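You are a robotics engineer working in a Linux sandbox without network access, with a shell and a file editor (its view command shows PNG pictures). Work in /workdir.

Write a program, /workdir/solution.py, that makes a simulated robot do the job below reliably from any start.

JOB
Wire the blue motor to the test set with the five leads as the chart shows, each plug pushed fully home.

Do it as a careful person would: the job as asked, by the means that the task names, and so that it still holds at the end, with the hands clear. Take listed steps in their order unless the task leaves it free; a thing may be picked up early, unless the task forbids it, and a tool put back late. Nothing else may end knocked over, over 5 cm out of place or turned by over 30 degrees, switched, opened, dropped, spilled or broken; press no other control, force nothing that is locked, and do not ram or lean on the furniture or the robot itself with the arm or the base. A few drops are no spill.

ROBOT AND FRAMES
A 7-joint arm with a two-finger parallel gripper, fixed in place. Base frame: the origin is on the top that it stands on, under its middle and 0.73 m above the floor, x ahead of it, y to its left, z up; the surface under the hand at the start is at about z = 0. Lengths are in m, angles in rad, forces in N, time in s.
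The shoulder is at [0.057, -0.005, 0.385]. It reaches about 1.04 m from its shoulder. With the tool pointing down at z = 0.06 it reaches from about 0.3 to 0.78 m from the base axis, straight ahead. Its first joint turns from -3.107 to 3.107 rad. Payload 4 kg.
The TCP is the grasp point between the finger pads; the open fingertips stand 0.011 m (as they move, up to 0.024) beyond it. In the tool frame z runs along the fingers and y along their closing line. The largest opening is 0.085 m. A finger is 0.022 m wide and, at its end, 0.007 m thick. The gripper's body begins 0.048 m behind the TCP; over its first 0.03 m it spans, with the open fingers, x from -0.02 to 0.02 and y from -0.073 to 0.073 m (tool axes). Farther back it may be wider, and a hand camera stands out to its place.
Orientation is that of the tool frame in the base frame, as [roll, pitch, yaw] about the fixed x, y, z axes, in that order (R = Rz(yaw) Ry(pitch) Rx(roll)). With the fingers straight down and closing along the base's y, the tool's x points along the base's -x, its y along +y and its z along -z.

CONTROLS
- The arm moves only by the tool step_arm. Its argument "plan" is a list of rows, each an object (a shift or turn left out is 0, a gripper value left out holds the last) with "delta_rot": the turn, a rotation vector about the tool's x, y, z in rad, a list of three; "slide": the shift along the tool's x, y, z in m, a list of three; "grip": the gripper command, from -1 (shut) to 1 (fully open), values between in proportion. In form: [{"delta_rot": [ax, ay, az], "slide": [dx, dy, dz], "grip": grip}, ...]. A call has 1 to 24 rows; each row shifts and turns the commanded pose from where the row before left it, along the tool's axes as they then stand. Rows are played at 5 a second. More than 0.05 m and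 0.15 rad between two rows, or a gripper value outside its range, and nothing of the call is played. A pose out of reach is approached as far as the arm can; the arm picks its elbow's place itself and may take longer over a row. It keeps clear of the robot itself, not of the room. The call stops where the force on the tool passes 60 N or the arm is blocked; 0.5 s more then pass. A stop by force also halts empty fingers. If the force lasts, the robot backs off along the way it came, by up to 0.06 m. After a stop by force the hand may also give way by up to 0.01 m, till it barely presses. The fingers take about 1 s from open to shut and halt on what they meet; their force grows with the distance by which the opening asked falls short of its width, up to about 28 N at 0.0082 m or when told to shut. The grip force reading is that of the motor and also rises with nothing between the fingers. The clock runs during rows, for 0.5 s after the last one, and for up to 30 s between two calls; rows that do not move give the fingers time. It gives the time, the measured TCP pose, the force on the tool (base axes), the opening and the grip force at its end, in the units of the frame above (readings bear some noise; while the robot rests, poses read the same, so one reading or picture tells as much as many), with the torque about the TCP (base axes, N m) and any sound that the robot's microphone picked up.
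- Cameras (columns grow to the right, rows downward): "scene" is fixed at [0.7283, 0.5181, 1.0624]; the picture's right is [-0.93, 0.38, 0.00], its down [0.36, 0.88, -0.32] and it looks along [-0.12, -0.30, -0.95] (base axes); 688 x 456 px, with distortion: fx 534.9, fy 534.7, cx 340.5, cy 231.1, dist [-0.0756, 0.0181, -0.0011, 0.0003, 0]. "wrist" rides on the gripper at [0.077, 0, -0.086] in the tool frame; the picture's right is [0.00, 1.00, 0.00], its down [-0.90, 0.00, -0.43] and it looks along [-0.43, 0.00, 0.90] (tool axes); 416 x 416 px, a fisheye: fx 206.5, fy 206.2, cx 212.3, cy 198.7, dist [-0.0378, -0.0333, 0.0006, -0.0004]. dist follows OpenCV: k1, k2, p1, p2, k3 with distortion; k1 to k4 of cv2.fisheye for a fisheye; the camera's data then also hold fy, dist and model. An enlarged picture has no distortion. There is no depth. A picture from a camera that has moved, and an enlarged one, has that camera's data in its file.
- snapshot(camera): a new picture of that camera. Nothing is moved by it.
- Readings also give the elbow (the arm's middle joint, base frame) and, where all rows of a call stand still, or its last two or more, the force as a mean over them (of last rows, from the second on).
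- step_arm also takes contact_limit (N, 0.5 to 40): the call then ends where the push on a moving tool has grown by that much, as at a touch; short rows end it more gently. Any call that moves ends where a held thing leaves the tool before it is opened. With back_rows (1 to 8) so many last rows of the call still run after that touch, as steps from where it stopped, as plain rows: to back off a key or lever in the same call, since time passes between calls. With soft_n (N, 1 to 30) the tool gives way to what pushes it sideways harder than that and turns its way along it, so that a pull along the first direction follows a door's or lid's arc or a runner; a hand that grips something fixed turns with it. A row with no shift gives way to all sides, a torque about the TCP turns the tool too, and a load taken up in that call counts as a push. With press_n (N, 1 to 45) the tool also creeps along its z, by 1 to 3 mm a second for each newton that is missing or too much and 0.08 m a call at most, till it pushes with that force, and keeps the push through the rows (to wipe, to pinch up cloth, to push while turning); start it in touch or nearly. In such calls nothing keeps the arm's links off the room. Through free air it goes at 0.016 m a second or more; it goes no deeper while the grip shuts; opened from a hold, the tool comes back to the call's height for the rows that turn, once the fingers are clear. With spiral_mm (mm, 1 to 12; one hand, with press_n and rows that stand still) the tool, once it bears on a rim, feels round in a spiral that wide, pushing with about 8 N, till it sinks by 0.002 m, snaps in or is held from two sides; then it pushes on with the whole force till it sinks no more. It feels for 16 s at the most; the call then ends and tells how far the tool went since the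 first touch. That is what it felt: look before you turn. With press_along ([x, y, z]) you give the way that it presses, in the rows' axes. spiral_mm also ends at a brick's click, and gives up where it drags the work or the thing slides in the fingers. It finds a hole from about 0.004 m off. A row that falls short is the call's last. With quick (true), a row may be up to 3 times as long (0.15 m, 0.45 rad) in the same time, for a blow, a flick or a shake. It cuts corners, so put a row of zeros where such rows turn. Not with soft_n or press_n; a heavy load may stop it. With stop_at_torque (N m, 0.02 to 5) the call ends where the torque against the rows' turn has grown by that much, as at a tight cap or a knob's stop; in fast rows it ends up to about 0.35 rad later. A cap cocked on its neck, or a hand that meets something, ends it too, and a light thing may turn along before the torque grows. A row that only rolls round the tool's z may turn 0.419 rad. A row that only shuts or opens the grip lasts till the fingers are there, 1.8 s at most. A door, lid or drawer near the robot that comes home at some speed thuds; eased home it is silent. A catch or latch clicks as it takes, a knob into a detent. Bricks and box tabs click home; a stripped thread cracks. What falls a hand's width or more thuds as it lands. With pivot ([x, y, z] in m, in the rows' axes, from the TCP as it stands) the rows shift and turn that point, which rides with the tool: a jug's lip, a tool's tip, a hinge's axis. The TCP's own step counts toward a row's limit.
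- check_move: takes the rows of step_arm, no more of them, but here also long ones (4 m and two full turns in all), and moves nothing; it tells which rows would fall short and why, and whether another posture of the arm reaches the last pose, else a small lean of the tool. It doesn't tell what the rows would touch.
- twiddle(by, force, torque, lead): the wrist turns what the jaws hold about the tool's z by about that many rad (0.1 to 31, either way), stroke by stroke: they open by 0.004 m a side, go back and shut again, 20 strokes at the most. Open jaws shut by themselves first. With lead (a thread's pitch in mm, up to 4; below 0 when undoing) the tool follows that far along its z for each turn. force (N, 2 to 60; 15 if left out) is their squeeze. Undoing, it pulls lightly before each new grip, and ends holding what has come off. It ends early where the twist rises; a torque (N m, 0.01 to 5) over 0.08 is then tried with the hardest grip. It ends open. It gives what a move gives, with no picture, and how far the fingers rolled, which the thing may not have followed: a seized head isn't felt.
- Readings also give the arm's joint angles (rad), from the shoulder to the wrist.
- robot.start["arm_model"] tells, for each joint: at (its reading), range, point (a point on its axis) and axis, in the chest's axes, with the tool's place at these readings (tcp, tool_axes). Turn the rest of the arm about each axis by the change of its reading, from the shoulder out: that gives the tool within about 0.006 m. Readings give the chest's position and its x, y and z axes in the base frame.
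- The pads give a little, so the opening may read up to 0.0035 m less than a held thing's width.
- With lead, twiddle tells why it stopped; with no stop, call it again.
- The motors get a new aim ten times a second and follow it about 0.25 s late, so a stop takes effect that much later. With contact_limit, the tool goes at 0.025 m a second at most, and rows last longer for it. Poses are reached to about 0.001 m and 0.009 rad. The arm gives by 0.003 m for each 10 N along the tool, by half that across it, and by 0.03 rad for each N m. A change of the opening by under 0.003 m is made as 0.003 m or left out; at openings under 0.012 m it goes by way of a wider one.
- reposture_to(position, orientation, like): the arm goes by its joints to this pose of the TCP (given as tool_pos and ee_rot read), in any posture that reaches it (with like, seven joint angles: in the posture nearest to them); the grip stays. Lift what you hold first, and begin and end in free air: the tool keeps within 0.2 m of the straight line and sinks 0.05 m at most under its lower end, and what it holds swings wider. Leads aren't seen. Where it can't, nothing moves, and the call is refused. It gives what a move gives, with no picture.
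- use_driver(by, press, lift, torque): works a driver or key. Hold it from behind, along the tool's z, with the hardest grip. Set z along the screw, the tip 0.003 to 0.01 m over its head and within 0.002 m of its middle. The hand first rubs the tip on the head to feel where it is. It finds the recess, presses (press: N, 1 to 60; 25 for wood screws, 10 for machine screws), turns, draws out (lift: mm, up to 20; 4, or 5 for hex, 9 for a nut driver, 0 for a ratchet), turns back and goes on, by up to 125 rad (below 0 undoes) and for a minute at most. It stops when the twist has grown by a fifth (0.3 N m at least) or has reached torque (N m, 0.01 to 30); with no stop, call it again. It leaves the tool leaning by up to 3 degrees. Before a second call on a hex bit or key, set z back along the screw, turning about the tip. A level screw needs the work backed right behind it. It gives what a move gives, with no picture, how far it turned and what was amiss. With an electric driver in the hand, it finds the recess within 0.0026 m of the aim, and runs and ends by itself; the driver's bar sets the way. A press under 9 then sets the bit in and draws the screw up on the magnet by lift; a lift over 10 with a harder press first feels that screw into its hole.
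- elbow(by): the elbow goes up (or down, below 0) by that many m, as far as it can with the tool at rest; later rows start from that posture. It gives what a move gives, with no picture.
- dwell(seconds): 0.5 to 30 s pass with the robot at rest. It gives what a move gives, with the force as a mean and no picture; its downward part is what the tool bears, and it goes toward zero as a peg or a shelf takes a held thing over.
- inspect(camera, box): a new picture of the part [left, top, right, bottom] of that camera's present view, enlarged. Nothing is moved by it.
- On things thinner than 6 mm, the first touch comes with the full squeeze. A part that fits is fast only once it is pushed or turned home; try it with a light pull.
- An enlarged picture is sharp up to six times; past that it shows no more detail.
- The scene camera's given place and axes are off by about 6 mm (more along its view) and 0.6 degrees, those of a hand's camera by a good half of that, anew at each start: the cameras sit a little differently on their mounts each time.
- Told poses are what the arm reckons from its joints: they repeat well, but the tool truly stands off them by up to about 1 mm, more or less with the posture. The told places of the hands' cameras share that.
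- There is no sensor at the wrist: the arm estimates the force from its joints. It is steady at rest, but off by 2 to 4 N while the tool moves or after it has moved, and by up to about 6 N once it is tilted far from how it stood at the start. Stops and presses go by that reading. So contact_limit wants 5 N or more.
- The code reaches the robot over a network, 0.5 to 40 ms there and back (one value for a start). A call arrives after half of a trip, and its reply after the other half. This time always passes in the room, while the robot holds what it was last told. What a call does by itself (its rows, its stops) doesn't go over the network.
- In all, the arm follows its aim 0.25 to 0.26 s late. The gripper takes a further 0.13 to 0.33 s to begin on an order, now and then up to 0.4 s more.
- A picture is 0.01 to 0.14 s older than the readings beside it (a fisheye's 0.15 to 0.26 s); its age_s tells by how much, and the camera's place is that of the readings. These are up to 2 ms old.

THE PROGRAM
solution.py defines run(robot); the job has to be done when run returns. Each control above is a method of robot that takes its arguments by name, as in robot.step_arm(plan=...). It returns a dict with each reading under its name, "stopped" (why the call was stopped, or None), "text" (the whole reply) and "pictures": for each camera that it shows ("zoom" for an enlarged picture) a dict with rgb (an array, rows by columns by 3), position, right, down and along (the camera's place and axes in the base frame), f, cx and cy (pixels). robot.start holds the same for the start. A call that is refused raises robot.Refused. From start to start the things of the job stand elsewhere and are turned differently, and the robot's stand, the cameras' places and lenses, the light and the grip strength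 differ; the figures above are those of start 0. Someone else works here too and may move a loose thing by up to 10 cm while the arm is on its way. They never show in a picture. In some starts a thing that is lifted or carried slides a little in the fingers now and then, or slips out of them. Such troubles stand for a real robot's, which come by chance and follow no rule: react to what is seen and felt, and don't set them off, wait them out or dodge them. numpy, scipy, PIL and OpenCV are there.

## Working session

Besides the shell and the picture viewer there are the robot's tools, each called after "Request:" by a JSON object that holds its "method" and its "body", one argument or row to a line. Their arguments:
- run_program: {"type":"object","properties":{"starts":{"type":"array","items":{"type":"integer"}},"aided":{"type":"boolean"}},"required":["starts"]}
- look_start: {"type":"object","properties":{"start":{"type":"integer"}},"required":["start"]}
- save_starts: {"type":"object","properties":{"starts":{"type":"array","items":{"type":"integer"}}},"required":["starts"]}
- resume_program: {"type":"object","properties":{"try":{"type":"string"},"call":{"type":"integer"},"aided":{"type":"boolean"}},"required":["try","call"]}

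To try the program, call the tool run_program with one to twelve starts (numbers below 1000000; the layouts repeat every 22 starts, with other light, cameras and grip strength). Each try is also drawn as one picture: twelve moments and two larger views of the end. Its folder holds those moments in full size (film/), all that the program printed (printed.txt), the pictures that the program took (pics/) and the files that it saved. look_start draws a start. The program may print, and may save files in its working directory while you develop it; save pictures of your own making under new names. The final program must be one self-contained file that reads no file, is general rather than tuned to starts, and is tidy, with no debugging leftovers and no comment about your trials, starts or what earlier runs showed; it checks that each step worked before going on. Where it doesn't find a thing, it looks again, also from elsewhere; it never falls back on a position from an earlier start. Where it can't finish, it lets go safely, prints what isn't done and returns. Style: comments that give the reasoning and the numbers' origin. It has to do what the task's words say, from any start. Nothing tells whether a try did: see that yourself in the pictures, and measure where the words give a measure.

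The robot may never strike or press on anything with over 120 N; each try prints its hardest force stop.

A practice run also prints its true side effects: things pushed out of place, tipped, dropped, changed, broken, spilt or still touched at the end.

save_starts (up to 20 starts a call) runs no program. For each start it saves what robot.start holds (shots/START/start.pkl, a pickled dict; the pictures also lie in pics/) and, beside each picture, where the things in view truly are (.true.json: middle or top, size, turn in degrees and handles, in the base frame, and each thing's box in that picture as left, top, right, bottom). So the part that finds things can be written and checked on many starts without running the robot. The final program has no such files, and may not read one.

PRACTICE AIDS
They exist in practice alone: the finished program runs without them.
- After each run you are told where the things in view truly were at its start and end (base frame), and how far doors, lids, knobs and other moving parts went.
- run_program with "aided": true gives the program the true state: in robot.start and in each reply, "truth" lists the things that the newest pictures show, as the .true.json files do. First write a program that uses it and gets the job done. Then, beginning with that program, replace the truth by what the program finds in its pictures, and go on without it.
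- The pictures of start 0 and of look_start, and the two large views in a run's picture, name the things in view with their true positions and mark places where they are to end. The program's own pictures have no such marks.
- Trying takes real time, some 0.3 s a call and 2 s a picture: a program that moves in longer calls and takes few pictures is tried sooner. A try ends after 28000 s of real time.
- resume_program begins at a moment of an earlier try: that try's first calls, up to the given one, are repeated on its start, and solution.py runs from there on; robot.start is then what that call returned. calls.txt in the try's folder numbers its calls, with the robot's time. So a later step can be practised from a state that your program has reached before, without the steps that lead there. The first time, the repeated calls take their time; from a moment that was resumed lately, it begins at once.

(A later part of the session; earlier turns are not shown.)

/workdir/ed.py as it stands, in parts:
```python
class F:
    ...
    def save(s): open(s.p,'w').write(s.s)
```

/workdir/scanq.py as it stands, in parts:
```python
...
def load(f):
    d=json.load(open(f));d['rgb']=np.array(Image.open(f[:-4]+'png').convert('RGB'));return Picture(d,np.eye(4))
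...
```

Request:
{"method": "run_program", "body": {
  "starts": [134,135,136,137,138,139,140,141,142,143,144,146]
}}

```text
start 134: the program ran to its end; ended at 872 s after 631 calls; force stops 0; side effects: none; picture: runs/069_start134/film.png
truly, at the start (base frame, m): red test lead middle [0.494, 0.326, 0.003]; red plug middle [0.799, 0.316, 0.006], turned 71.0 degrees; red plug middle [0.186, 0.348, 0.006], turned 89.0 degrees; black test lead middle [0.504, 0.336, 0.005]; black plug middle [0.804, 0.373, 0.006], turned -91.0 degrees; black plug middle [0.205, 0.294, 0.006], turned 119.0 degrees; yellow test lead middle [0.439, 0.434, 0.002]; yellow plug middle [0.748, 0.441, 0.006], turned 64.0 degrees; yellow plug middle [0.129, 0.426, 0.006], turned 59.0 degrees; blue test lead middle [0.418, 0.312, 0.004]; blue plug middle [0.722, 0.336, 0.006], turned 107.0 degrees; blue plug middle [0.112, 0.311, 0.006], turned -89.0 degrees; green test lead middle [0.417, 0.376, 0.002]; green plug middle [0.726, 0.386, 0.006], turned 79.0 degrees; green plug middle [0.107, 0.365, 0.006], turned 80.0 degrees; blue motor middle [0.333, 0.167, 0.069], turned 171.0 degrees
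truly, at the end (base frame, m): red test lead middle [0.479, 0.235, 0.132]; red plug middle [0.685, 0.199, 0.081], turned -5.0 degrees; red plug middle [0.368, 0.144, 0.149], turned 81.0 degrees; black test lead middle [0.462, 0.253, 0.091]; black plug middle [0.645, 0.202, 0.081], turned 85.0 degrees; black plug middle [0.318, 0.189, 0.149], turned -69.0 degrees; yellow test lead middle [0.469, 0.263, 0.098]; yellow plug middle [0.605, 0.206, 0.081], turned 85.0 degrees; yellow plug middle [0.355, 0.183, 0.149], turned -54.0 degrees; blue test lead middle [0.44, 0.255, 0.096]; blue plug middle [0.565, 0.21, 0.081], turned 40.0 degrees; blue plug middle [0.331, 0.15, 0.149], turned -54.0 degrees; green test lead middle [0.376, 0.255, 0.133]; green plug middle [0.526, 0.214, 0.081], turned 84.0 degrees; green plug middle [0.293, 0.156, 0.149], turned -70.0 degrees; motor test set middle [0.602, 0.168, 0.035], turned 175.0 degrees

start 135: the program ran to its end; ended at 1203 s after 782 calls; force stops 0; side effects: none; picture: runs/069_start135/film.png
truly, at the start (base frame, m): red test lead middle [0.602, 0.346, 0.003]; red plug middle [0.908, 0.382, 0.006], turned -87.0 degrees; red plug middle [0.295, 0.308, 0.006], turned 91.0 degrees; black test lead middle [0.621, 0.315, 0.002]; black plug middle [0.927, 0.279, 0.006], turned -113.0 degrees; black plug middle [0.316, 0.349, 0.006], turned 106.0 degrees; yellow test lead middle [0.52, 0.476, 0.002]; yellow plug middle [0.83, 0.476, 0.006], turned 63.0 degrees; yellow plug middle [0.211, 0.474, 0.006], turned 58.0 degrees; blue test lead middle [0.492, 0.365, 0.003]; blue plug middle [0.8, 0.354, 0.008], turned 88.0 degrees; blue plug middle [0.183, 0.359, 0.006], turned -88.0 degrees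; green test lead middle [0.453, 0.438, 0.002]; green plug middle [0.762, 0.447, 0.006], turned 78.0 degrees; green plug middle [0.144, 0.429, 0.006], turned 80.0 degrees; blue motor middle [0.392, 0.196, 0.069], turned 178.0 degrees
truly, at the end (base frame, m): red test lead middle [0.558, 0.274, 0.11]; red plug middle [0.748, 0.241, 0.081], turned 111.0 degrees; red plug middle [0.429, 0.178, 0.149], turned -107.0 degrees; black test lead middle [0.483, 0.284, 0.093]; black plug middle [0.708, 0.247, 0.081], turned 86.0 degrees; black plug middle [0.374, 0.216, 0.149], turned -42.0 degrees; yellow test lead middle [0.523, 0.303, 0.106]; yellow plug middle [0.669, 0.253, 0.081], turned 80.0 degrees; yellow plug middle [0.412, 0.215, 0.149], turned -76.0 degrees; blue test lead middle [0.503, 0.16, 0.094]; blue plug middle [0.63, 0.259, 0.081], turned 81.0 degrees; blue plug middle [0.392, 0.18, 0.149], turned -47.0 degrees; green test lead middle [0.437, 0.283, 0.088]; green plug middle [0.59, 0.266, 0.081], turned 81.0 degrees; green plug middle [0.354, 0.181, 0.149], turned -47.0 degrees; motor test set middle [0.663, 0.216, 0.035], turned 171.0 degrees

start 136: the program ran to its end; ended at 818 s after 598 calls; force stops 0; side effects: none; picture: runs/069_start136/film.png
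truly, at the start (base frame, m): red test lead middle [0.573, 0.286, 0.003]; red plug middle [0.88, 0.258, 0.006], turned 64.0 degrees; red plug middle [0.275, 0.353, 0.006], turned 73.0 degrees; black test lead middle [0.586, 0.328, 0.002]; black plug middle [0.885, 0.363, 0.006], turned 78.0 degrees; black plug middle [0.286, 0.292, 0.006], turned -33.0 degrees; yellow test lead middle [0.487, 0.433, 0.002]; yellow plug middle [0.796, 0.429, 0.006], turned 62.0 degrees; yellow plug middle [0.177, 0.437, 0.006], turned 57.0 degrees; blue test lead middle [0.494, 0.321, 0.005]; blue plug middle [0.797, 0.315, 0.006], turned -100.0 degrees; blue plug middle [0.19, 0.339, 0.006], turned 77.0 degrees; green test lead middle [0.49, 0.402, 0.002]; green plug middle [0.8, 0.4, 0.006], turned 76.0 degrees; green plug middle [0.181, 0.402, 0.006], turned 78.0 degrees; blue motor middle [0.381, 0.143, 0.069], turned -163.0 degrees
truly, at the end (base frame, m): red test lead middle [0.543, 0.236, 0.097]; red plug middle [0.735, 0.2, 0.081], turned 128.0 degrees; red plug middle [0.423, 0.138, 0.149], turned -118.0 degrees; black test lead middle [0.509, 0.241, 0.095]; black plug middle [0.695, 0.204, 0.081], turned 84.0 degrees; black plug middle [0.358, 0.155, 0.149], turned -73.0 degrees; yellow test lead middle [0.493, 0.251, 0.102]; yellow plug middle [0.656, 0.208, 0.081], turned 83.0 degrees; yellow plug middle [0.394, 0.166, 0.149], turned -73.0 degrees; blue test lead middle [0.48, 0.239, 0.099]; blue plug middle [0.616, 0.213, 0.081], turned 128.0 degrees; blue plug middle [0.387, 0.126, 0.149], turned -102.0 degrees; green test lead middle [0.415, 0.227, 0.115]; green plug middle [0.576, 0.217, 0.081], turned 83.0 degrees; green plug middle [0.35, 0.115, 0.149],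 turned -43.0 degrees; motor test set middle [0.651, 0.171, 0.035], turned 174.0 degrees

start 137: the program ran to its end; ended at 955 s after 655 calls; force stops 0; side effects: none; picture: runs/069_start137/film.png
truly, at the start (base frame, m): red test lead middle [0.601, -0.034, 0.003]; red plug middle [0.81, -0.262, 0.006], turned -60.0 degrees; red plug middle [0.395, 0.198, 0.007], turned 127.0 degrees; black test lead middle [0.489, -0.033, 0.003]; black plug middle [0.718, -0.24, 0.006], turned 42.0 degrees; black plug middle [0.263, 0.178, 0.006], turned -126.0 degrees; yellow test lead middle [0.672, -0.024, 0.002]; yellow plug middle [0.869, -0.263, 0.006], turned 22.0 degrees; yellow plug middle [0.474, 0.213, 0.006], turned -4.0 degrees; blue test lead middle [0.581, -0.128, 0.002]; blue plug middle [0.769, -0.365, 0.006], turned -73.0 degrees; blue plug middle [0.407, 0.115, 0.006], turned 44.0 degrees; green test lead middle [0.546, 0.054, 0.002]; green plug middle [0.788, -0.139, 0.007], turned 145.0 degrees; green plug middle [0.312, 0.255, 0.006], turned 39.0 degrees; motor test set middle [0.536, -0.251, 0.035], turned 128.0 degrees
truly, at the end (base frame, m): red test lead middle [0.523, -0.116, 0.114]; red plug middle [0.616, -0.291, 0.081], turned 8.0 degrees; red plug middle [0.365, -0.087, 0.149], turned -125.0 degrees; black test lead middle [0.488, -0.086, 0.101]; black plug middle [0.591, -0.259, 0.081], turned 37.0 degrees; black plug middle [0.34, -0.024, 0.149], turned -111.0 degrees; yellow test lead middle [0.513, -0.077, 0.093]; yellow plug middle [0.566, -0.228, 0.081], turned 24.0 degrees; yellow plug middle [0.371, -0.046, 0.149], turned -127.0 degrees; blue test lead middle [0.486, -0.072, 0.093]; blue plug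 middle [0.541, -0.196, 0.081], turned 38.0 degrees; blue plug middle [0.334, -0.064, 0.149], turned -155.0 degrees; green test lead middle [0.433, -0.032, 0.093]; green plug middle [0.516, -0.165, 0.081], turned 38.0 degrees; green plug middle [0.304, -0.042, 0.149], turned -81.0 degrees; motor test set middle [0.536, -0.251, 0.035], turned 128.0 degrees

start 138: the program ran to its end; ended at 1380 s after 918 calls; force stops 0; side effects: te green lead is still touched; picture: runs/069_start138/film.png
truly, at the start (base frame, m): red test lead middle [0.563, 0.249, 0.008]; red plug middle [0.871, 0.229, 0.006], turned 90.0 degrees; red plug middle [0.255, 0.264, 0.006], turned -87.0 degrees; black test lead middle [0.627, 0.254, 0.005]; black plug middle [0.935, 0.282, 0.006], turned 90.0 degrees; black plug middle [0.322, 0.199, 0.007], turned -81.0 degrees; yellow test lead middle [0.557, 0.323, 0.002]; yellow plug middle [0.866, 0.308, 0.006], turned 61.0 degrees; yellow plug middle [0.248, 0.337, 0.006], turned 47.0 degrees; blue test lead middle [0.465, 0.235, 0.002]; blue plug middle [0.772, 0.222, 0.006], turned 104.0 degrees; blue plug middle [0.158, 0.247, 0.006], turned 88.0 degrees; green test lead middle [0.433, 0.294, 0.002]; green plug middle [0.742, 0.295, 0.006], turned 78.0 degrees; green plug middle [0.123, 0.292, 0.006], turned 79.0 degrees; blue motor middle [0.365, 0.095, 0.069], turned 174.0 degrees
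truly, at the end (base frame, m): red test lead middle [0.564, 0.138, 0.106]; red plug middle [0.724, 0.1, 0.081], turned 128.0 degrees; red plug middle [0.438, 0.049, 0.149], turned -83.0 degrees; black test lead middle [0.518, 0.138, 0.101]; black plug middle [0.685, 0.105, 0.081], turned -52.0 degrees; black plug middle [0.371, 0.055, 0.153], turned 41.0 degrees; yellow test lead middle [0.53, 0.141, 0.102]; yellow plug middle [0.645, 0.11, 0.081], turned 83.0 degrees; yellow plug middle [0.405, 0.072, 0.15], turned -63.0 degrees; blue test lead middle [0.532, 0.12, 0.12]; blue plug middle [0.605, 0.114, 0.081], turned -4.0 degrees; blue plug middle [0.405, 0.032, 0.151], turned -49.0 degrees; green test lead middle [0.562, 0.057, 0.247]; green plug middle [0.567, 0.119, 0.081], turned 79.0 degrees; green plug middle [0.374, 0.015, 0.154], turned -56.0 degrees; motor test set middle [0.64, 0.072, 0.035], turned 173.0 degrees

start 139: the program ran to its end; ended at 1177 s after 828 calls; force stops 0; side effects: none; picture: runs/069_start139/film.png
truly, at the start (base frame, m): red test lead middle [0.451, 0.414, 0.002]; red plug middle [0.757, 0.432, 0.006], turned 85.0 degrees; red plug middle [0.145, 0.396, 0.006], turned 67.0 degrees; black test lead middle [0.365, 0.294, 0.002]; black plug middle [0.673, 0.325, 0.006], turned 67.0 degrees; black plug middle [0.057, 0.262, 0.006], turned 76.0 degrees; yellow test lead middle [0.486, 0.382, 0.005]; yellow plug middle [0.783, 0.37, 0.006], turned 85.0 degrees; yellow plug middle [0.202, 0.464, 0.006], turned -108.0 degrees; blue test lead middle [0.315, 0.355, 0.002]; blue plug middle [0.624, 0.361, 0.006], turned 51.0 degrees; blue plug middle [0.005, 0.348, 0.006], turned 77.0 degrees; green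 test lead middle [0.343, 0.432, 0.002]; green plug middle [0.652, 0.45, 0.006], turned 77.0 degrees; green plug middle [0.034, 0.414, 0.006], turned 84.0 degrees; blue motor middle [0.266, 0.256, 0.069], turned 179.0 degrees
truly, at the end (base frame, m): red test lead middle [0.436, 0.318, 0.12]; red plug middle [0.626, 0.254, 0.081], turned 96.0 degrees; red plug middle [0.309, 0.238, 0.149], turned -60.0 degrees; black test lead middle [0.422, 0.32, 0.103]; black plug middle [0.586, 0.25, 0.081], turned -180.0 degrees; black plug middle [0.252, 0.274, 0.149], turned -134.0 degrees; yellow test lead middle [0.402, 0.331, 0.101]; yellow plug middle [0.546, 0.246, 0.081], turned 96.0 degrees; yellow plug middle [0.29, 0.274, 0.149], turned -60.0 degrees; blue test lead middle [0.384, 0.326, 0.115]; blue plug middle [0.507, 0.242, 0.081], turned 95.0 degrees; blue plug middle [0.271, 0.238, 0.149], turned -60.0 degrees; green test lead middle [0.325, 0.322, 0.105]; green plug middle [0.467, 0.238, 0.081], turned 95.0 degrees; green plug middle [0.233, 0.237, 0.149], turned -44.0 degrees; motor test set middle [0.55, 0.208, 0.035], turned -174.0 degrees

start 140: the program ran to its end; ended at 2095 s after 1357 calls; force stops 0; side effects: none; picture: runs/069_start140/film.png
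truly, at the start (base frame, m): red test lead middle [0.519, 0.247, 0.003]; red plug middle [0.828, 0.26, 0.006], turned 86.0 degrees; red plug middle [0.212, 0.265, 0.007], turned 164.0 degrees; black test lead middle [0.538, 0.164, 0.003]; black plug middle [0.847, 0.159, 0.006], turned 82.0 degrees; black plug middle [0.229, 0.167, 0.006], turned 9.0 degrees; yellow test lead middle [0.603, 0.323, 0.002]; yellow plug middle [0.912, 0.314, 0.006], turned 61.0 degrees; yellow plug middle [0.293, 0.331, 0.006], turned 56.0 degrees; blue test lead middle [0.494, 0.182, 0.002]; blue plug middle [0.796, 0.214, 0.006], turned 94.0 degrees; blue plug middle [0.192, 0.136, 0.006], turned -80.0 degrees; green test lead middle [0.413, 0.256, 0.003]; green plug middle [0.717, 0.293, 0.006], turned 96.0 degrees; green plug middle [0.108, 0.235, 0.006], turned 94.0 degrees
truly, at the end (base frame, m): red test lead middle [0.54, 0.153, 0.134]; red plug middle [0.726, 0.1, 0.081], turned 134.0 degrees; red plug middle [0.418, 0.061, 0.149], turned 66.0 degrees; black test lead middle [0.501, 0.145, 0.093]; black plug middle [0.687, 0.09, 0.081], turned 104.0 degrees; black plug middle [0.358, 0.092, 0.149], turned -85.0 degrees; yellow test lead middle [0.514, 0.147, 0.082]; yellow plug middle [0.648, 0.081, 0.081], turned 105.0 degrees; yellow plug middle [0.396, 0.095, 0.149], turned -130.0 degrees; blue test lead middle [0.478, 0.144, 0.094]; blue plug middle [0.609, 0.072, 0.081], turned 117.0 degrees; blue plug middle [0.38, 0.058, 0.149], turned -130.0 degrees; green test lead middle [0.458, 0.119, 0.171]; green plug middle [0.57, 0.062, 0.081], turned 132.0 degrees; green plug middle [0.342, 0.055, 0.149], turned -86.0 degrees; motor test set middle [0.657, 0.044,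 0.035], turned -167.0 degrees

start 141: the program ran to its end; ended at 908 s after 627 calls; force stops 0; side effects: none; picture: runs/069_start141/film.png
truly, at the start (base frame, m): red test lead middle [0.548, 0.294, 0.002]; red plug middle [0.858, 0.288, 0.006], turned 48.0 degrees; red plug middle [0.239, 0.299, 0.006], turned 36.0 degrees; black test lead middle [0.523, 0.232, 0.002]; black plug middle [0.833, 0.229, 0.006], turned 60.0 degrees; black plug middle [0.214, 0.235, 0.006], turned 70.0 degrees; yellow test lead middle [0.554, 0.379, 0.002]; yellow plug middle [0.863, 0.383, 0.006], turned 63.0 degrees; yellow plug middle [0.244, 0.374, 0.006], turned 59.0 degrees; blue test lead middle [0.435, 0.279, 0.002]; blue plug middle [0.744, 0.275, 0.006], turned 57.0 degrees; blue plug middle [0.125, 0.281, 0.006], turned 75.0 degrees; green test lead middle [0.439, 0.328, 0.002]; green plug middle [0.749, 0.325, 0.006], turned 76.0 degrees; green plug middle [0.13, 0.329, 0.006], turned 78.0 degrees; wiring chart middle [0.674, -0.124, 0.133], turned -177.0 degrees
truly, at the end (base frame, m): red test lead middle [0.554, 0.231, 0.121]; red plug middle [0.736, 0.178, 0.081], turned 93.0 degrees; red plug middle [0.421, 0.128, 0.149], turned -76.0 degrees; black test lead middle [0.506, 0.229, 0.109]; black plug middle [0.696, 0.176, 0.081], turned 93.0 degrees; black plug middle [0.357, 0.149, 0.149], turned -76.0 degrees; yellow test lead middle [0.509, 0.248, 0.107]; yellow plug middle [0.656, 0.173, 0.081], turned 93.0 degrees; yellow plug middle [0.394, 0.158, 0.149], turned -76.0 degrees; blue test lead middle [0.495, 0.095, 0.107]; blue plug middle [0.617, 0.171, 0.081], turned 93.0 degrees; blue plug middle [0.384, 0.119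, 0.149], turned -76.0 degrees; green test lead middle [0.465, 0.083, 0.105]; green plug middle [0.577, 0.168, 0.081], turned 93.0 degrees; green plug middle [0.348, 0.109, 0.149], turned -61.0 degrees; motor test set middle [0.659, 0.135, 0.035], turned -177.0 degrees

start 142: the program ran to its end; ended at 996 s after 719 calls; force stops 0; side effects: none; picture: runs/069_start142/film.png
truly, at the start (base frame, m): red test lead middle [0.62, 0.329, 0.004]; red plug middle [0.927, 0.304, 0.006], turned 81.0 degrees; red plug middle [0.315, 0.371, 0.006], turned 69.0 degrees; black test lead middle [0.481, 0.227, 0.002]; black plug middle [0.786, 0.277, 0.006], turned 70.0 degrees; black plug middle [0.175, 0.176, 0.006], turned 80.0 degrees; yellow test lead middle [0.491, 0.432, 0.002]; yellow plug middle [0.801, 0.436, 0.006], turned 63.0 degrees; yellow plug middle [0.182, 0.428, 0.006], turned 58.0 degrees; blue test lead middle [0.552, 0.35, 0.002]; blue plug middle [0.858, 0.371, 0.006], turned -87.0 degrees; blue plug middle [0.244, 0.338, 0.006], turned 66.0 degrees; green test lead middle [0.451, 0.333, 0.004]; green plug middle [0.754, 0.386, 0.007], turned -169.0 degrees; green plug middle [0.146, 0.29, 0.006], turned 96.0 degrees; blue motor middle [0.376, 0.194, 0.069], turned -175.0 degrees
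truly, at the end (base frame, m): red test lead middle [0.552, 0.26, 0.11]; red plug middle [0.737, 0.202, 0.081], turned 143.0 degrees; red plug middle [0.423, 0.188, 0.149], turned -127.0 degrees; black test lead middle [0.513, 0.268, 0.095]; black plug middle [0.697, 0.196, 0.081], turned 98.0 degrees; black plug middle [0.362, 0.217, 0.149], turned -81.0 degrees; yellow test lead middle [0.511, 0.275, 0.091]; yellow plug middle [0.657, 0.19, 0.081], turned 98.0 degrees; yellow plug middle [0.399, 0.221, 0.149], turned -82.0 degrees; blue test lead middle [0.497, 0.264, 0.098]; blue plug middle [0.618, 0.185, 0.081], turned 98.0 degrees; blue plug middle [0.385, 0.183, 0.149], turned -98.0 degrees; green test lead middle [0.472, 0.268, 0.105]; green plug middle [0.578, 0.179, 0.081], turned 113.0 degrees; green plug middle [0.347, 0.179, 0.149], turned -68.0 degrees; motor test set middle [0.663, 0.153, 0.035], turned -172.0 degrees

start 143: the program ran to its end; ended at 991 s after 662 calls; force stops 0; side effects: none; picture: runs/069_start143/film.png
truly, at the start (base frame, m): red test lead middle [0.49, 0.207, 0.002]; red plug middle [0.8, 0.212, 0.006], turned 51.0 degrees; red plug middle [0.181, 0.202, 0.006], turned 40.0 degrees; black test lead middle [0.554, 0.25, 0.002]; black plug middle [0.863, 0.263, 0.006], turned 63.0 degrees; black plug middle [0.245, 0.237, 0.006], turned 73.0 degrees; yellow test lead middle [0.478, 0.376, 0.002]; yellow plug middle [0.787, 0.37, 0.006], turned 62.0 degrees; yellow plug middle [0.168, 0.381, 0.006], turned 57.0 degrees; blue test lead middle [0.459, 0.264, 0.002]; blue plug middle [0.768, 0.279, 0.006], turned 61.0 degrees; blue plug middle [0.15, 0.247, 0.006], turned 79.0 degrees; green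 test lead middle [0.478, 0.341, 0.002]; green plug middle [0.788, 0.336, 0.006], turned 76.0 degrees; green plug middle [0.169, 0.346, 0.006], turned 78.0 degrees; blue motor middle [0.381, 0.107, 0.069], turned 166.0 degrees
truly, at the end (base frame, m): red test lead middle [0.567, 0.174, 0.109]; red plug middle [0.743, 0.137, 0.081], turned 89.0 degrees; red plug middle [0.414, 0.081, 0.149], turned -127.0 degrees; black test lead middle [0.526, 0.13, 0.129]; black plug middle [0.703, 0.137, 0.081], turned 104.0 degrees; black plug middle [0.368, 0.13, 0.149], turned -90.0 degrees; yellow test lead middle [0.513, 0.063, 0.108]; yellow plug middle [0.663, 0.137, 0.081], turned 104.0 degrees; yellow plug middle [0.405, 0.121, 0.149], turned -75.0 degrees; blue test lead middle [0.496, 0.062, 0.115]; blue plug middle [0.623, 0.138, 0.081], turned 104.0 degrees; blue plug middle [0.377, 0.091, 0.149], turned -60.0 degrees; green test lead middle [0.441, 0.07, 0.093]; green plug middle [0.583, 0.138, 0.081], turned 105.0 degrees; green plug middle [0.34, 0.1, 0.149], turned -74.0 degrees; motor test set middle [0.663, 0.1, 0.035], turned 179.0 degrees

start 144: the program ran to its end; ended at 1033 s after 710 calls; force stops 0; side effects: none; picture: runs/069_start144/film.png
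truly, at the start (base frame, m): red test lead middle [0.547, 0.364, 0.002]; red plug middle [0.856, 0.377, 0.006], turned 64.0 degrees; red plug middle [0.237, 0.359, 0.006], turned 57.0 degrees; black test lead middle [0.581, 0.316, 0.003]; black plug middle [0.884, 0.331, 0.006], turned -87.0 degrees; black plug middle [0.278, 0.295, 0.006], turned -71.0 degrees; yellow test lead middle [0.495, 0.436, 0.002]; yellow plug middle [0.804, 0.435, 0.006], turned 63.0 degrees; yellow plug middle [0.185, 0.436, 0.006], turned 55.0 degrees; blue test lead middle [0.459, 0.297, 0.003]; blue plug middle [0.768, 0.322, 0.006], turned -78.0 degrees; blue plug middle [0.15, 0.271, 0.006], turned 87.0 degrees; green test lead middle [0.46, 0.384, 0.002]; green plug middle [0.767, 0.417, 0.006], turned 77.0 degrees; green plug middle [0.15, 0.379, 0.006], turned 65.0 degrees; blue motor middle [0.369, 0.185, 0.069], turned 167.0 degrees
truly, at the end (base frame, m): red test lead middle [0.515, 0.262, 0.124]; red plug middle [0.717, 0.222, 0.081], turned 99.0 degrees; red plug middle [0.402, 0.16, 0.149], turned -58.0 degrees; black test lead middle [0.493, 0.277, 0.112]; black plug middle [0.677, 0.216, 0.081], turned 98.0 degrees; black plug middle [0.355, 0.208, 0.149], turned -73.0 degrees; yellow test lead middle [0.505, 0.271, 0.098]; yellow plug middle [0.638, 0.21, 0.081], turned 98.0 degrees; yellow plug middle [0.392, 0.199, 0.149], turned -73.0 degrees; blue test lead middle [0.494, 0.271, 0.103]; blue plug middle [0.598, 0.205, 0.081], turned 98.0 degrees; blue plug middle [0.366, 0.169, 0.149], turned -89.0 degrees; green test lead middle [0.416, 0.27, 0.105]; green plug middle [0.558, 0.199, 0.081], turned 98.0 degrees; green plug middle [0.328, 0.177, 0.149],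 turned -73.0 degrees; motor test set middle [0.643, 0.173, 0.035], turned -172.0 degrees

start 146: the program ran to its end; ended at 1011 s after 683 calls; force stops 0; side effects: none; picture: runs/069_start146/film.png
truly, at the start (base frame, m): red test lead middle [0.528, 0.313, 0.002]; red plug middle [0.838, 0.322, 0.006], turned 52.0 degrees; red plug middle [0.219, 0.307, 0.006], turned 22.0 degrees; black test lead middle [0.508, 0.241, 0.002]; black plug middle [0.817, 0.233, 0.006], turned 60.0 degrees; black plug middle [0.199, 0.249, 0.006], turned 69.0 degrees; yellow test lead middle [0.482, 0.379, 0.002]; yellow plug middle [0.792, 0.387, 0.006], turned 64.0 degrees; yellow plug middle [0.173, 0.369, 0.006], turned 59.0 degrees; blue test lead middle [0.375, 0.285, 0.002]; blue plug middle [0.685, 0.274, 0.006], turned 56.0 degrees; blue plug middle [0.066, 0.294, 0.006], turned 76.0 degrees; green test lead middle [0.411, 0.336, 0.002]; green plug middle [0.721, 0.345, 0.006], turned 78.0 degrees; green plug middle [0.102, 0.325, 0.006], turned 80.0 degrees; blue motor middle [0.316, 0.148, 0.069], turned 176.0 degrees
truly, at the end (base frame, m): red test lead middle [0.5, 0.227, 0.136]; red plug middle [0.677, 0.149, 0.081], turned 78.0 degrees; red plug middle [0.353, 0.128, 0.149], turned -79.0 degrees; black test lead middle [0.45, 0.233, 0.12]; black plug middle [0.638, 0.158, 0.081], turned 78.0 degrees; black plug middle [0.299, 0.168, 0.149], turned -64.0 degrees; yellow test lead middle [0.457, 0.25, 0.107]; yellow plug middle [0.599, 0.167, 0.081], turned 77.0 degrees; yellow plug middle [0.337, 0.165, 0.149], turned -78.0 degrees; blue test lead middle [0.42, 0.098, 0.108]; blue plug middle [0.56, 0.175, 0.081], turned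 78.0 degrees; blue plug middle [0.315, 0.131, 0.149], turned -34.0 degrees; green test lead middle [0.373, 0.243, 0.108]; green plug middle [0.521, 0.184, 0.081], turned 77.0 degrees; green plug middle [0.277, 0.133, 0.149], turned -63.0 degrees; motor test set middle [0.591, 0.13, 0.035], turned 168.0 degrees
```

View /workdir/runs/069_start138/film.png

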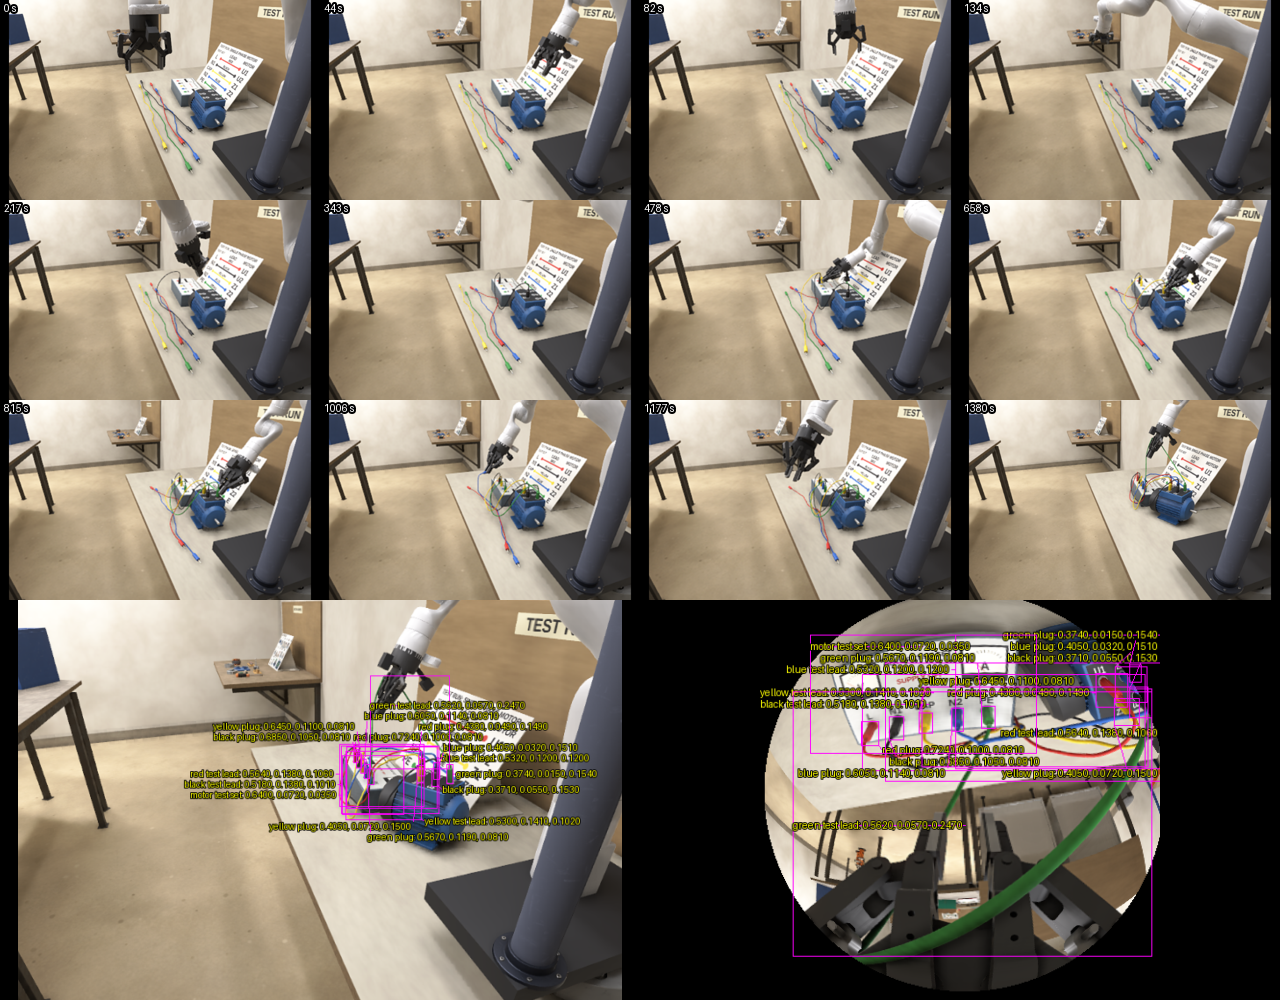

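```bash
cd /workdir; for s in runs/069_*; do echo -n "$s: "; cat $s/printed.txt | tr '\n' ';'; echo; done; tail -75 runs/069_start138/calls.txt | awk '{printf "%s:%s:%s  ", $1,$2,$4} END {print ""}'; python - <<'E'
import glob,json
from PIL import Image, ImageDraw
fs=sorted(glob.glob('/workdir/runs/069_start138/pics/*.png'),key=lambda f:int(f.split('/')[-1].split('_')[0]))[-20:]
W,H=380,380
m=Image.new('RGB',(5*W,H*((len(fs)+4)//5)))
for i,f in enumerate(fs):
    x=Image.open(f).convert('RGB');x.thumbnail((W,H));ImageDraw.Draw(x).text((4,4),f.split('/')[-1]+' '+str(json.load(open(f[:-3]+'json'))['position']),fill=(255,255,0));m.paste(x,(W*(i%5),H*(i//5)))
m.save('/workdir/v/m.png');print(len(fs))
E
```

```text
runs/069_start134: 
runs/069_start135: 
runs/069_start136: 
runs/069_start137: 
runs/069_start138: 
runs/069_start139: 
runs/069_start140: 
runs/069_start141: 
runs/069_start142: 
runs/069_start143: 
runs/069_start144: 
runs/069_start146: 
844:1271.9:step_arm  845:1274.0:step_arm  846:1276.2:step_arm  847:1278.3:step_arm  848:1279.8:step_arm  849:1280.8:dwell  850:1280.9:inspect  851:1280.9:inspect  852:1284.3:step_arm  853:1286.5:step_arm  854:1287.2:step_arm  855:1288.8:step_arm  856:1292.7:step_arm  857:1293.8:step_arm  858:1295.0:step_arm  859:1296.5:step_arm  860:1297.7:step_arm  861:1299.2:step_arm  862:1302.2:reposture_to  863:1305.2:reposture_to  864:1308.2:reposture_to  865:1311.2:reposture_to  866:1313.8:reposture_to  867:1313.8:check_move  868:1314.5:step_arm  869:1315.3:step_arm  870:1316.3:dwell  871:1316.3:snapshot  872:1317.3:inspect  873:1324.7:reposture_to  874:1327.8:reposture_to  875:1330.9:reposture_to  876:1332.7:reposture_to  877:1332.7:check_move  878:1333.5:step_arm  879:1334.6:step_arm  880:1336.1:step_arm  881:1336.8:step_arm  882:1337.9:dwell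  883:1337.9:inspect  884:1339.3:step_arm  885:1340.1:step_arm  886:1340.8:step_arm  887:1342.8:step_arm  888:1344.1:step_arm  889:1346.3:step_arm  890:1348.4:step_arm  891:1350.5:step_arm  892:1352.5:step_arm  893:1353.5:dwell  894:1353.5:inspect  895:1353.6:inspect  896:1357.0:step_arm  897:1359.1:step_arm  898:1359.9:step_arm  899:1360.6:step_arm  900:1361.3:step_arm  901:1363.2:step_arm  902:1366.0:step_arm  903:1367.1:step_arm  904:1368.2:step_arm  905:1369.8:step_arm  906:1370.7:step_arm  907:1371.7:step_arm  908:1371.7:check_move  909:1372.9:step_arm  910:1373.8:step_arm  911:1374.8:dwell  912:1374.8:inspect  913:1375.6:step_arm  914:1375.6:check_move  915:1377.2:step_arm  916:1378.1:step_arm  917:1379.3:step_arm  918:1380.1:step_arm  
20
```

View /workdir/v/m.png

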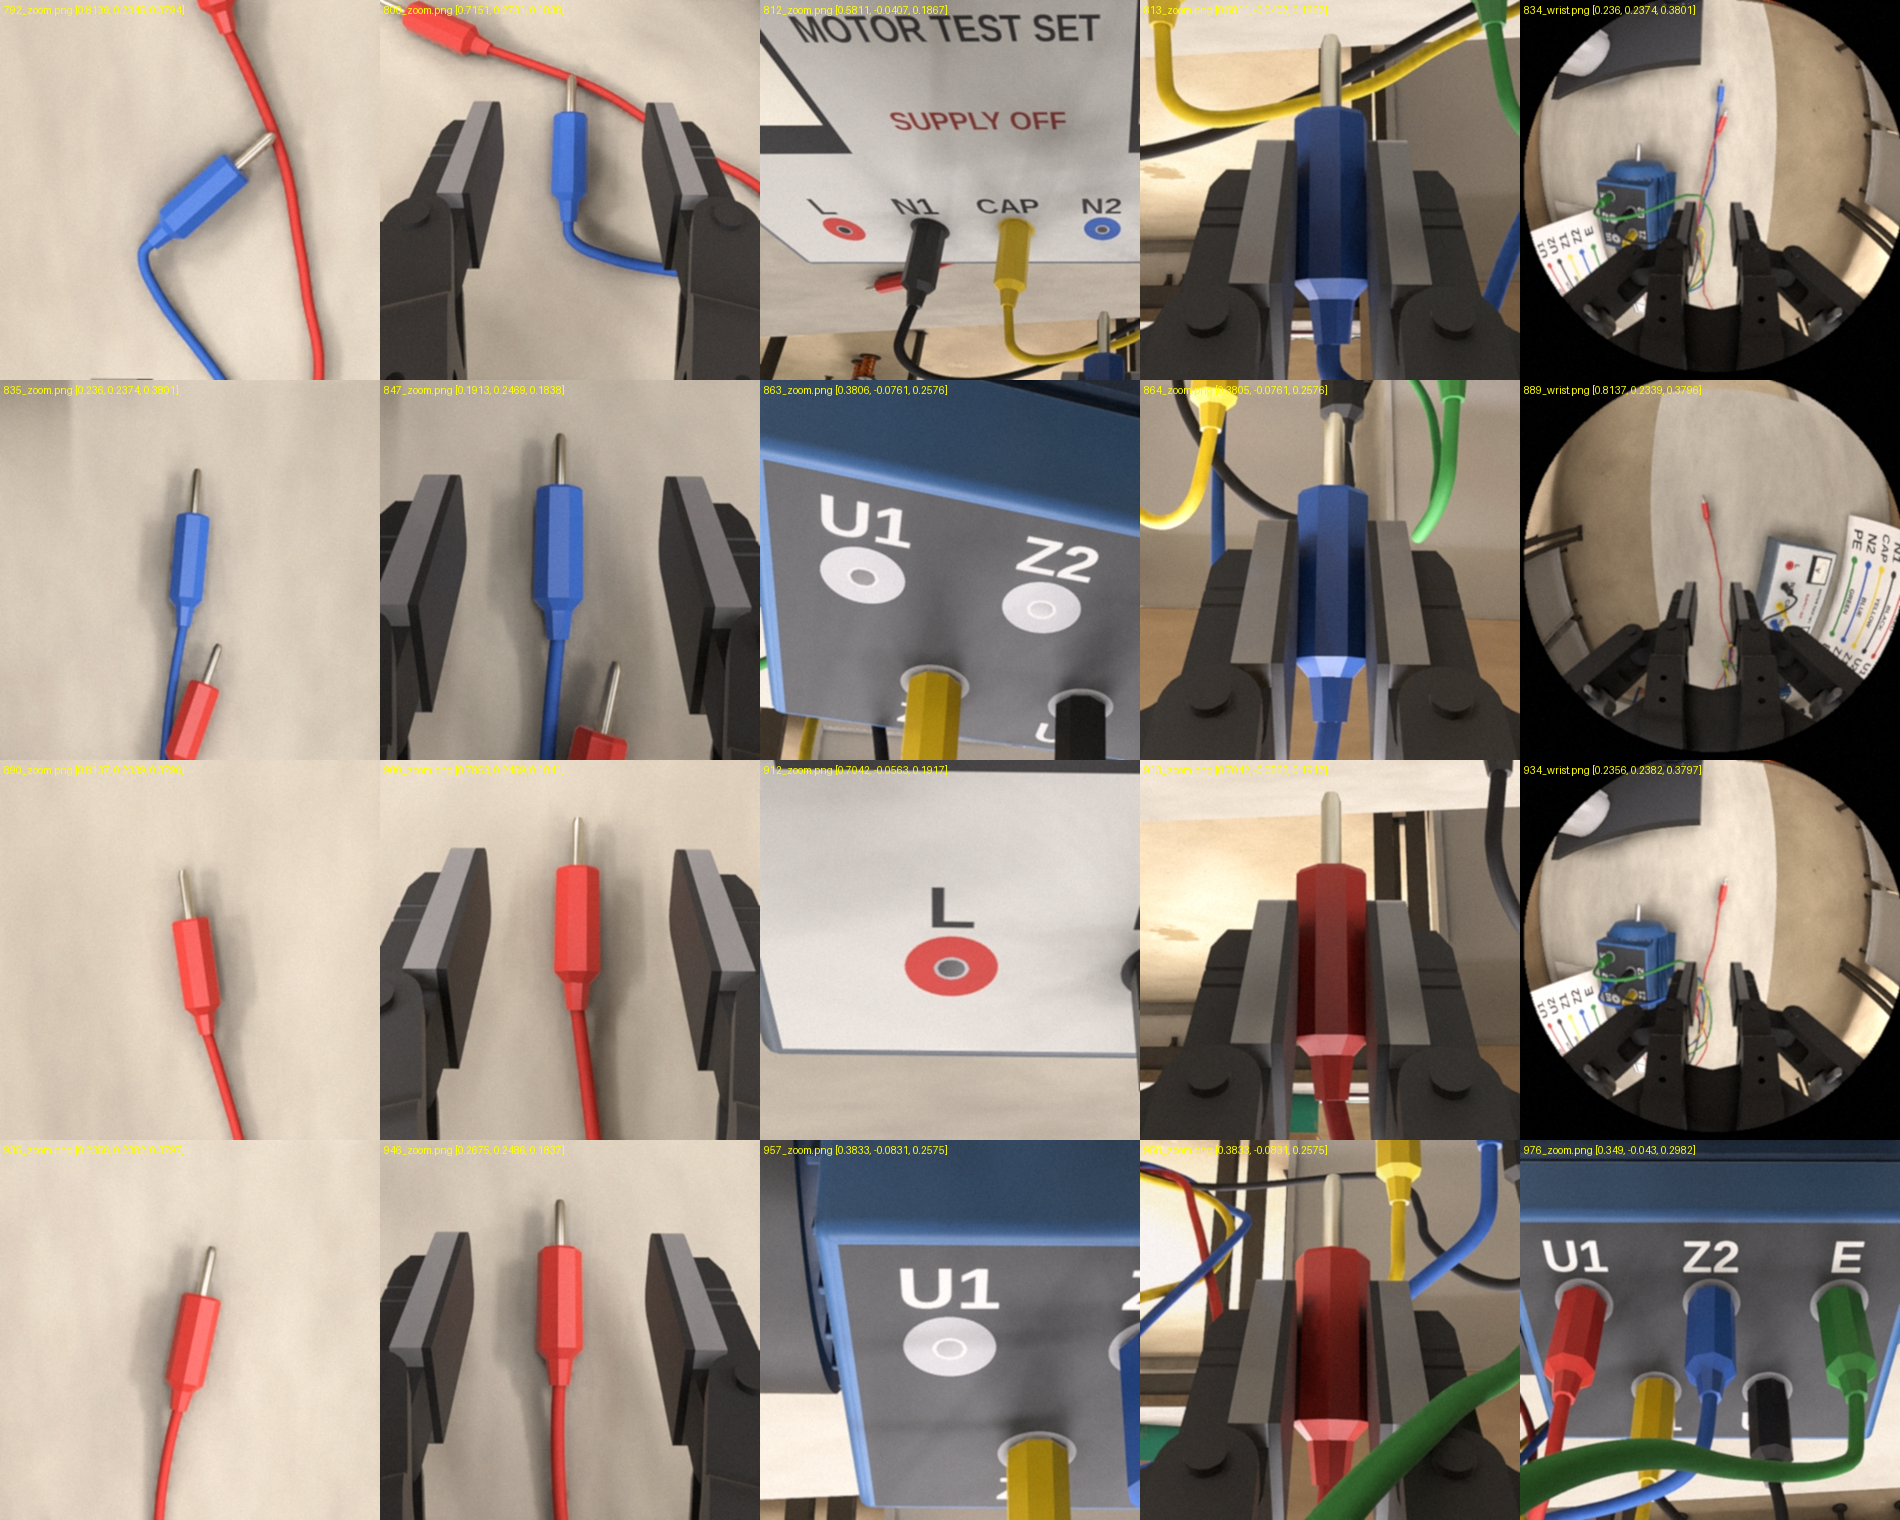

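Request:
{"method": "save_starts", "body": {
  "starts": [138]
}}

```text
shots/138: start.pkl, pics/000_scene.true.json, pics/000_wrist.true.json
```

```bash
cd /workdir; sed -n 363,464p src/a_base.py; sed -n 95,180p src/a_base.py; python - <<'E'
from PIL import Image
a=Image.open('/workdir/runs/065_start1/film.png').crop((640,600,1280,1000)).resize((1120,700))
b=Image.open('/workdir/runs/065_start1/film/11_925s.png');c=Image.open('/workdir/runs/069_start138/film/11_1380s.png');print(b.size)
w,h=b.size
b=b.crop((int(w*.28),0,int(w*.62),int(h*.62))).resize((600,700),Image.LANCZOS);c=c.crop((int(w*.5),0,int(w*.84),int(h*.62))).resize((600,700),Image.LANCZOS)
m=Image.new('RGB',(2000,700));m.paste(a.crop((200,0,1000,700)),(0,0));m.paste(b,(800,0));m.paste(c,(1400,0));m.save('/workdir/v/m.png')
E
```

```text
            return np.inf
        postures = [self.joints]
        for pose in poses:
            postures.append(self.model.solve(postures[-1], pose, 3)[0])
        return self.model.room(np.vstack(postures[1:]), [self.wall])[0].min()

    def attempt(self, way, step=0.04, angle=0.13, **options):
        """Go through the poses on straight lines; False if the arm was stopped on the way."""
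        poses = in_steps(self.pose, way, step, angle)
        rows = self.rows([self.pose] + poses)
        while rows:
            # The arm picks its elbow's place itself, and the model foresees that (to 0.03 m)
            # only for some 0.2 m.  So it goes in parts, and the elbow is raised off the wall.
            count = min(24, round(0.2 / step))
            if self.wall_room(poses[:count]) < 0.0:
                with contextlib.suppress(self.robot.Refused):
                    self.reading = self.robot.elbow(by=0.15)
                if self.wall_room(poses[:count]) < min(-0.02, self.wall_room([self.pose]) - 0.002):
                    return False
            if not self.play(rows[:count], **options):
                return False
            rows, poses = rows[count:], poses[count:]
        return True

    def move(self, way, **options):
        if not self.attempt(way, **options):
            raise Trouble(f"the arm stopped: {self.reading['stopped'] or 'its elbow is at the wall'}")
        distance, angle = apart(self.pose, way[-1])
        if distance > 0.008 or angle > 0.05:
            raise Trouble("the arm fell short")

    def settle_at(self, pose, within=0.0006):
        """Move, then take out what joint friction leaves (about 0.001 m)."""
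        for _ in range(4):
            self.move([pose], step=0.02)
            if apart(self.pose, pose)[0] < within:
                break

    def reaches(self, way):
        """The robot's own verdict on a way from here; it knows its body better than the model."""
        return not self.robot.check_move(plan=self.rows([self.pose] + list(way))[:24]).get("would fall short")

    def open_to(self, gap):
        self.play([{"grip": 2 * gap / FULL_GAP - 1}])

    def rest(self, seconds=0.5):
        self.reading = self.robot.dwell(seconds=seconds)

    def swing(self, path):
        """Go by joints through the postures, in stages too short for the robot to take another way."""
        here = self.joints[0]
        for joints, following in zip(path, [*path[1:], np.inf]):
            if np.abs(following - here).max() > 0.9:
                here = joints
                position, rotation = (part[0] for part in self.model.forward(joints[None])[:2])
                try:
                    self.reading = self.robot.reposture_to(
                        position=position.tolist(), orientation=Rotation.from_matrix(rotation).as_euler("xyz").tolist(),
                        like=joints.tolist())
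                except self.robot.Refused:
                    return False
                if self.reading["stopped"]:
                    raise Trouble(f"the arm stopped: {self.reading['stopped']}")
        return True

    def swing_path(self, goal, boxes):
        """Postures from here to the goal that keep off everything, or None."""
        parts = np.linspace(0, 1, 25)[1:, None]
        # An arm that starts too near to something must still be able to leave.
        least = min(0.01, self.model.room(self.joints, boxes)[0][0] - 0.003)
        for lift in (0.0, 0.3, 0.6):        # of the shoulder, half way
            path = self.joints + parts * (goal - self.joints) - lift * np.sin(np.pi * parts) * np.eye(7)[1]
            poses = [frame(*pose) for pose in zip(*self.model.forward(path)[:2])]
            if (self.model.room(path, boxes)[0].min() > least
                    and hand_clearance(boxes + [CABLE_ZONE], poses, self.gap).min() > 0.012):
                return path
        return None

    def best_merit(self, way, boxes):
        return self.model.follow(self.model.postures(way[0]), in_steps(way[0], way), boxes)[1].max(initial=-np.inf)

    def travel(self, way, boxes, least=0.0):
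        """Go to way[0] in a posture that does all the rest with the `least` merit; False if there is none."""
        model, rest, there = self.model, in_steps(way[0], way), in_steps(self.pose, way[:1])
        straight, merit = model.follow(self.joints, there, boxes)
        if (merit[0] > 0.3 and model.follow(straight, rest, boxes)[1][0] > max(least, 0.6)
                and hand_clearance(boxes, there, self.gap).min() > 0.01 and self.reaches(way)):
            self.move(way[:1])
            if model.follow(self.joints, rest, boxes)[1][0] > max(least, 0.3):
                return True
        q = np.vstack([straight, model.postures(way[0])])
        merit = model.follow(q, rest, boxes)[1]
        if merit.max() <= least:
            return False
        # Among equals: the elbow high, and little way to go.
        liking = merit + 0.5 * model.forward(q)[2][:, 3, 2] - 0.03 * np.abs(q - self.joints).sum(1)
        paths = (self.swing_path(q[i], boxes) for i in np.argsort(-liking)[:15] if merit[i] > least)
        for path in itertools.islice((path for path in paths if path is not None), 3):
            if self.swing(path) and self.reaches(way):
                self.move(way[:1])
                return True
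        return False
def raised_to(pose, z):
    return shifted(pose, UP * max(0.0, z - pose[2, 3]))


def blend(a, b, part):
    between = turn(part * rotvec(a[:3, :3].T @ b[:3, :3]))
    return frame(a[:3, 3] + part * (b[:3, 3] - a[:3, 3]), a[:3, :3] @ between)


def apart(a, b):
    """Distance and angle between two poses."""
    return np.linalg.norm(b[:3, 3] - a[:3, 3]), np.linalg.norm(rotvec(a[:3, :3].T @ b[:3, :3]))


def in_steps(start, way, step=0.04, angle=0.13):
    """The poses after `start` on straight lines through `way`."""
    poses = []
    for a, b in zip([start] + list(way), way):
        distance, swing = apart(a, b)
        count = int(max(1, np.ceil(distance / step), np.ceil(swing / angle)))
        poses += [blend(a, b, (i + 1) / count) for i in range(count)]
    return poses


def bearing(vector):
    return np.arctan2(vector[1], vector[0])


def wrap(angle):
    return (angle + np.pi) % (2 * np.pi) - np.pi


def hand_rotation(side, tilt):
    """Fingers down with the camera toward the bearing `side`, then tilted that way."""
    return turn(UP * side) @ np.diag([1.0, -1.0, -1.0]) @ turn([0, tilt, 0])


def lying_plug(x, y, yaw, z=PLUG_RADIUS):
    """A plug flat on the bench, with its x up and its pin toward the bearing `yaw`."""
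    return frame((x, y, z), hand_rotation(yaw, np.pi / 2))


# ---------------------------------------------------------------- what the hand can hit

@functools.lru_cache(maxsize=None)
def hand_points(gap):
    """Points on the hand's outline, 0.01 m apart or less, in the tool frame."""
    inner = gap / 2
    # Blocks as (x from, x to, y from, y to, z from, z to), mirrored in y; taken from
    # side and front views of the hand.
    blocks = [(-PAD_HALF, PAD_HALF, inner, inner + PAD_THICK, 0.014, TIP_Z),
              (-PAD_HALF, PAD_HALF, inner, inner + 0.013, -0.015, 0.014),
              (-0.015, 0.015, inner, inner + 0.034, -0.030, -0.015),
              (-0.015, 0.015, inner, 0.050 + inner / 2, -0.048, -0.030),
              (-0.016, 0.016, 0.0, 0.065 + inner / 5, -0.085, -0.048),
              (-0.021, 0.021, 0.0, 0.043, -0.103, -0.060),
              (-0.055, -0.032, 0.0, 0.022, -0.127, -0.084),     # box opposite the camera
              (0.063, 0.099, 0.0, 0.014, -0.120, -0.084),       # camera
              (0.035, 0.079, 0.0, 0.047, -0.167, -0.139)]       # vision module
    points = []
    for block in blocks:
        axes = [np.linspace(a, b, int(np.ceil((b - a) / 0.01)) + 1)
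                for a, b in zip(block[::2], block[1::2])]
        grid = np.array(list(itertools.product(*axes)))
        on_face = np.isclose(grid, block[::2]) | np.isclose(grid, block[1::2])
        points += [grid[on_face.sum(1) >= 2] * (1, side, 1) for side in (1, -1)]
    around = np.linspace(0, 2 * np.pi, 16, endpoint=False)
    points += [np.c_[0.039 * np.cos(around), 0.039 * np.sin(around), np.full(16, z)]
               for z in np.arange(-0.103, -0.26, -0.015)]
    return np.vstack(points)


class Box:
    def __init__(self, pose, low, high):
        low, high = np.array(low, float), np.array(high, float)
        self.pose = pose @ frame((low + high) / 2)
        self.half = (high - low) / 2

    def distance(self, points):
        out = np.abs((points - self.pose[:3, 3]) @ self.pose[:3, :3]) - self.half
        return np.linalg.norm(np.maximum(out, 0), axis=-1) + np.minimum(out.max(-1), 0)

    def corners(self):
        return apply(self.pose, self.half * list(itertools.product((-1, 1), repeat=3)))


(640, 400)
```

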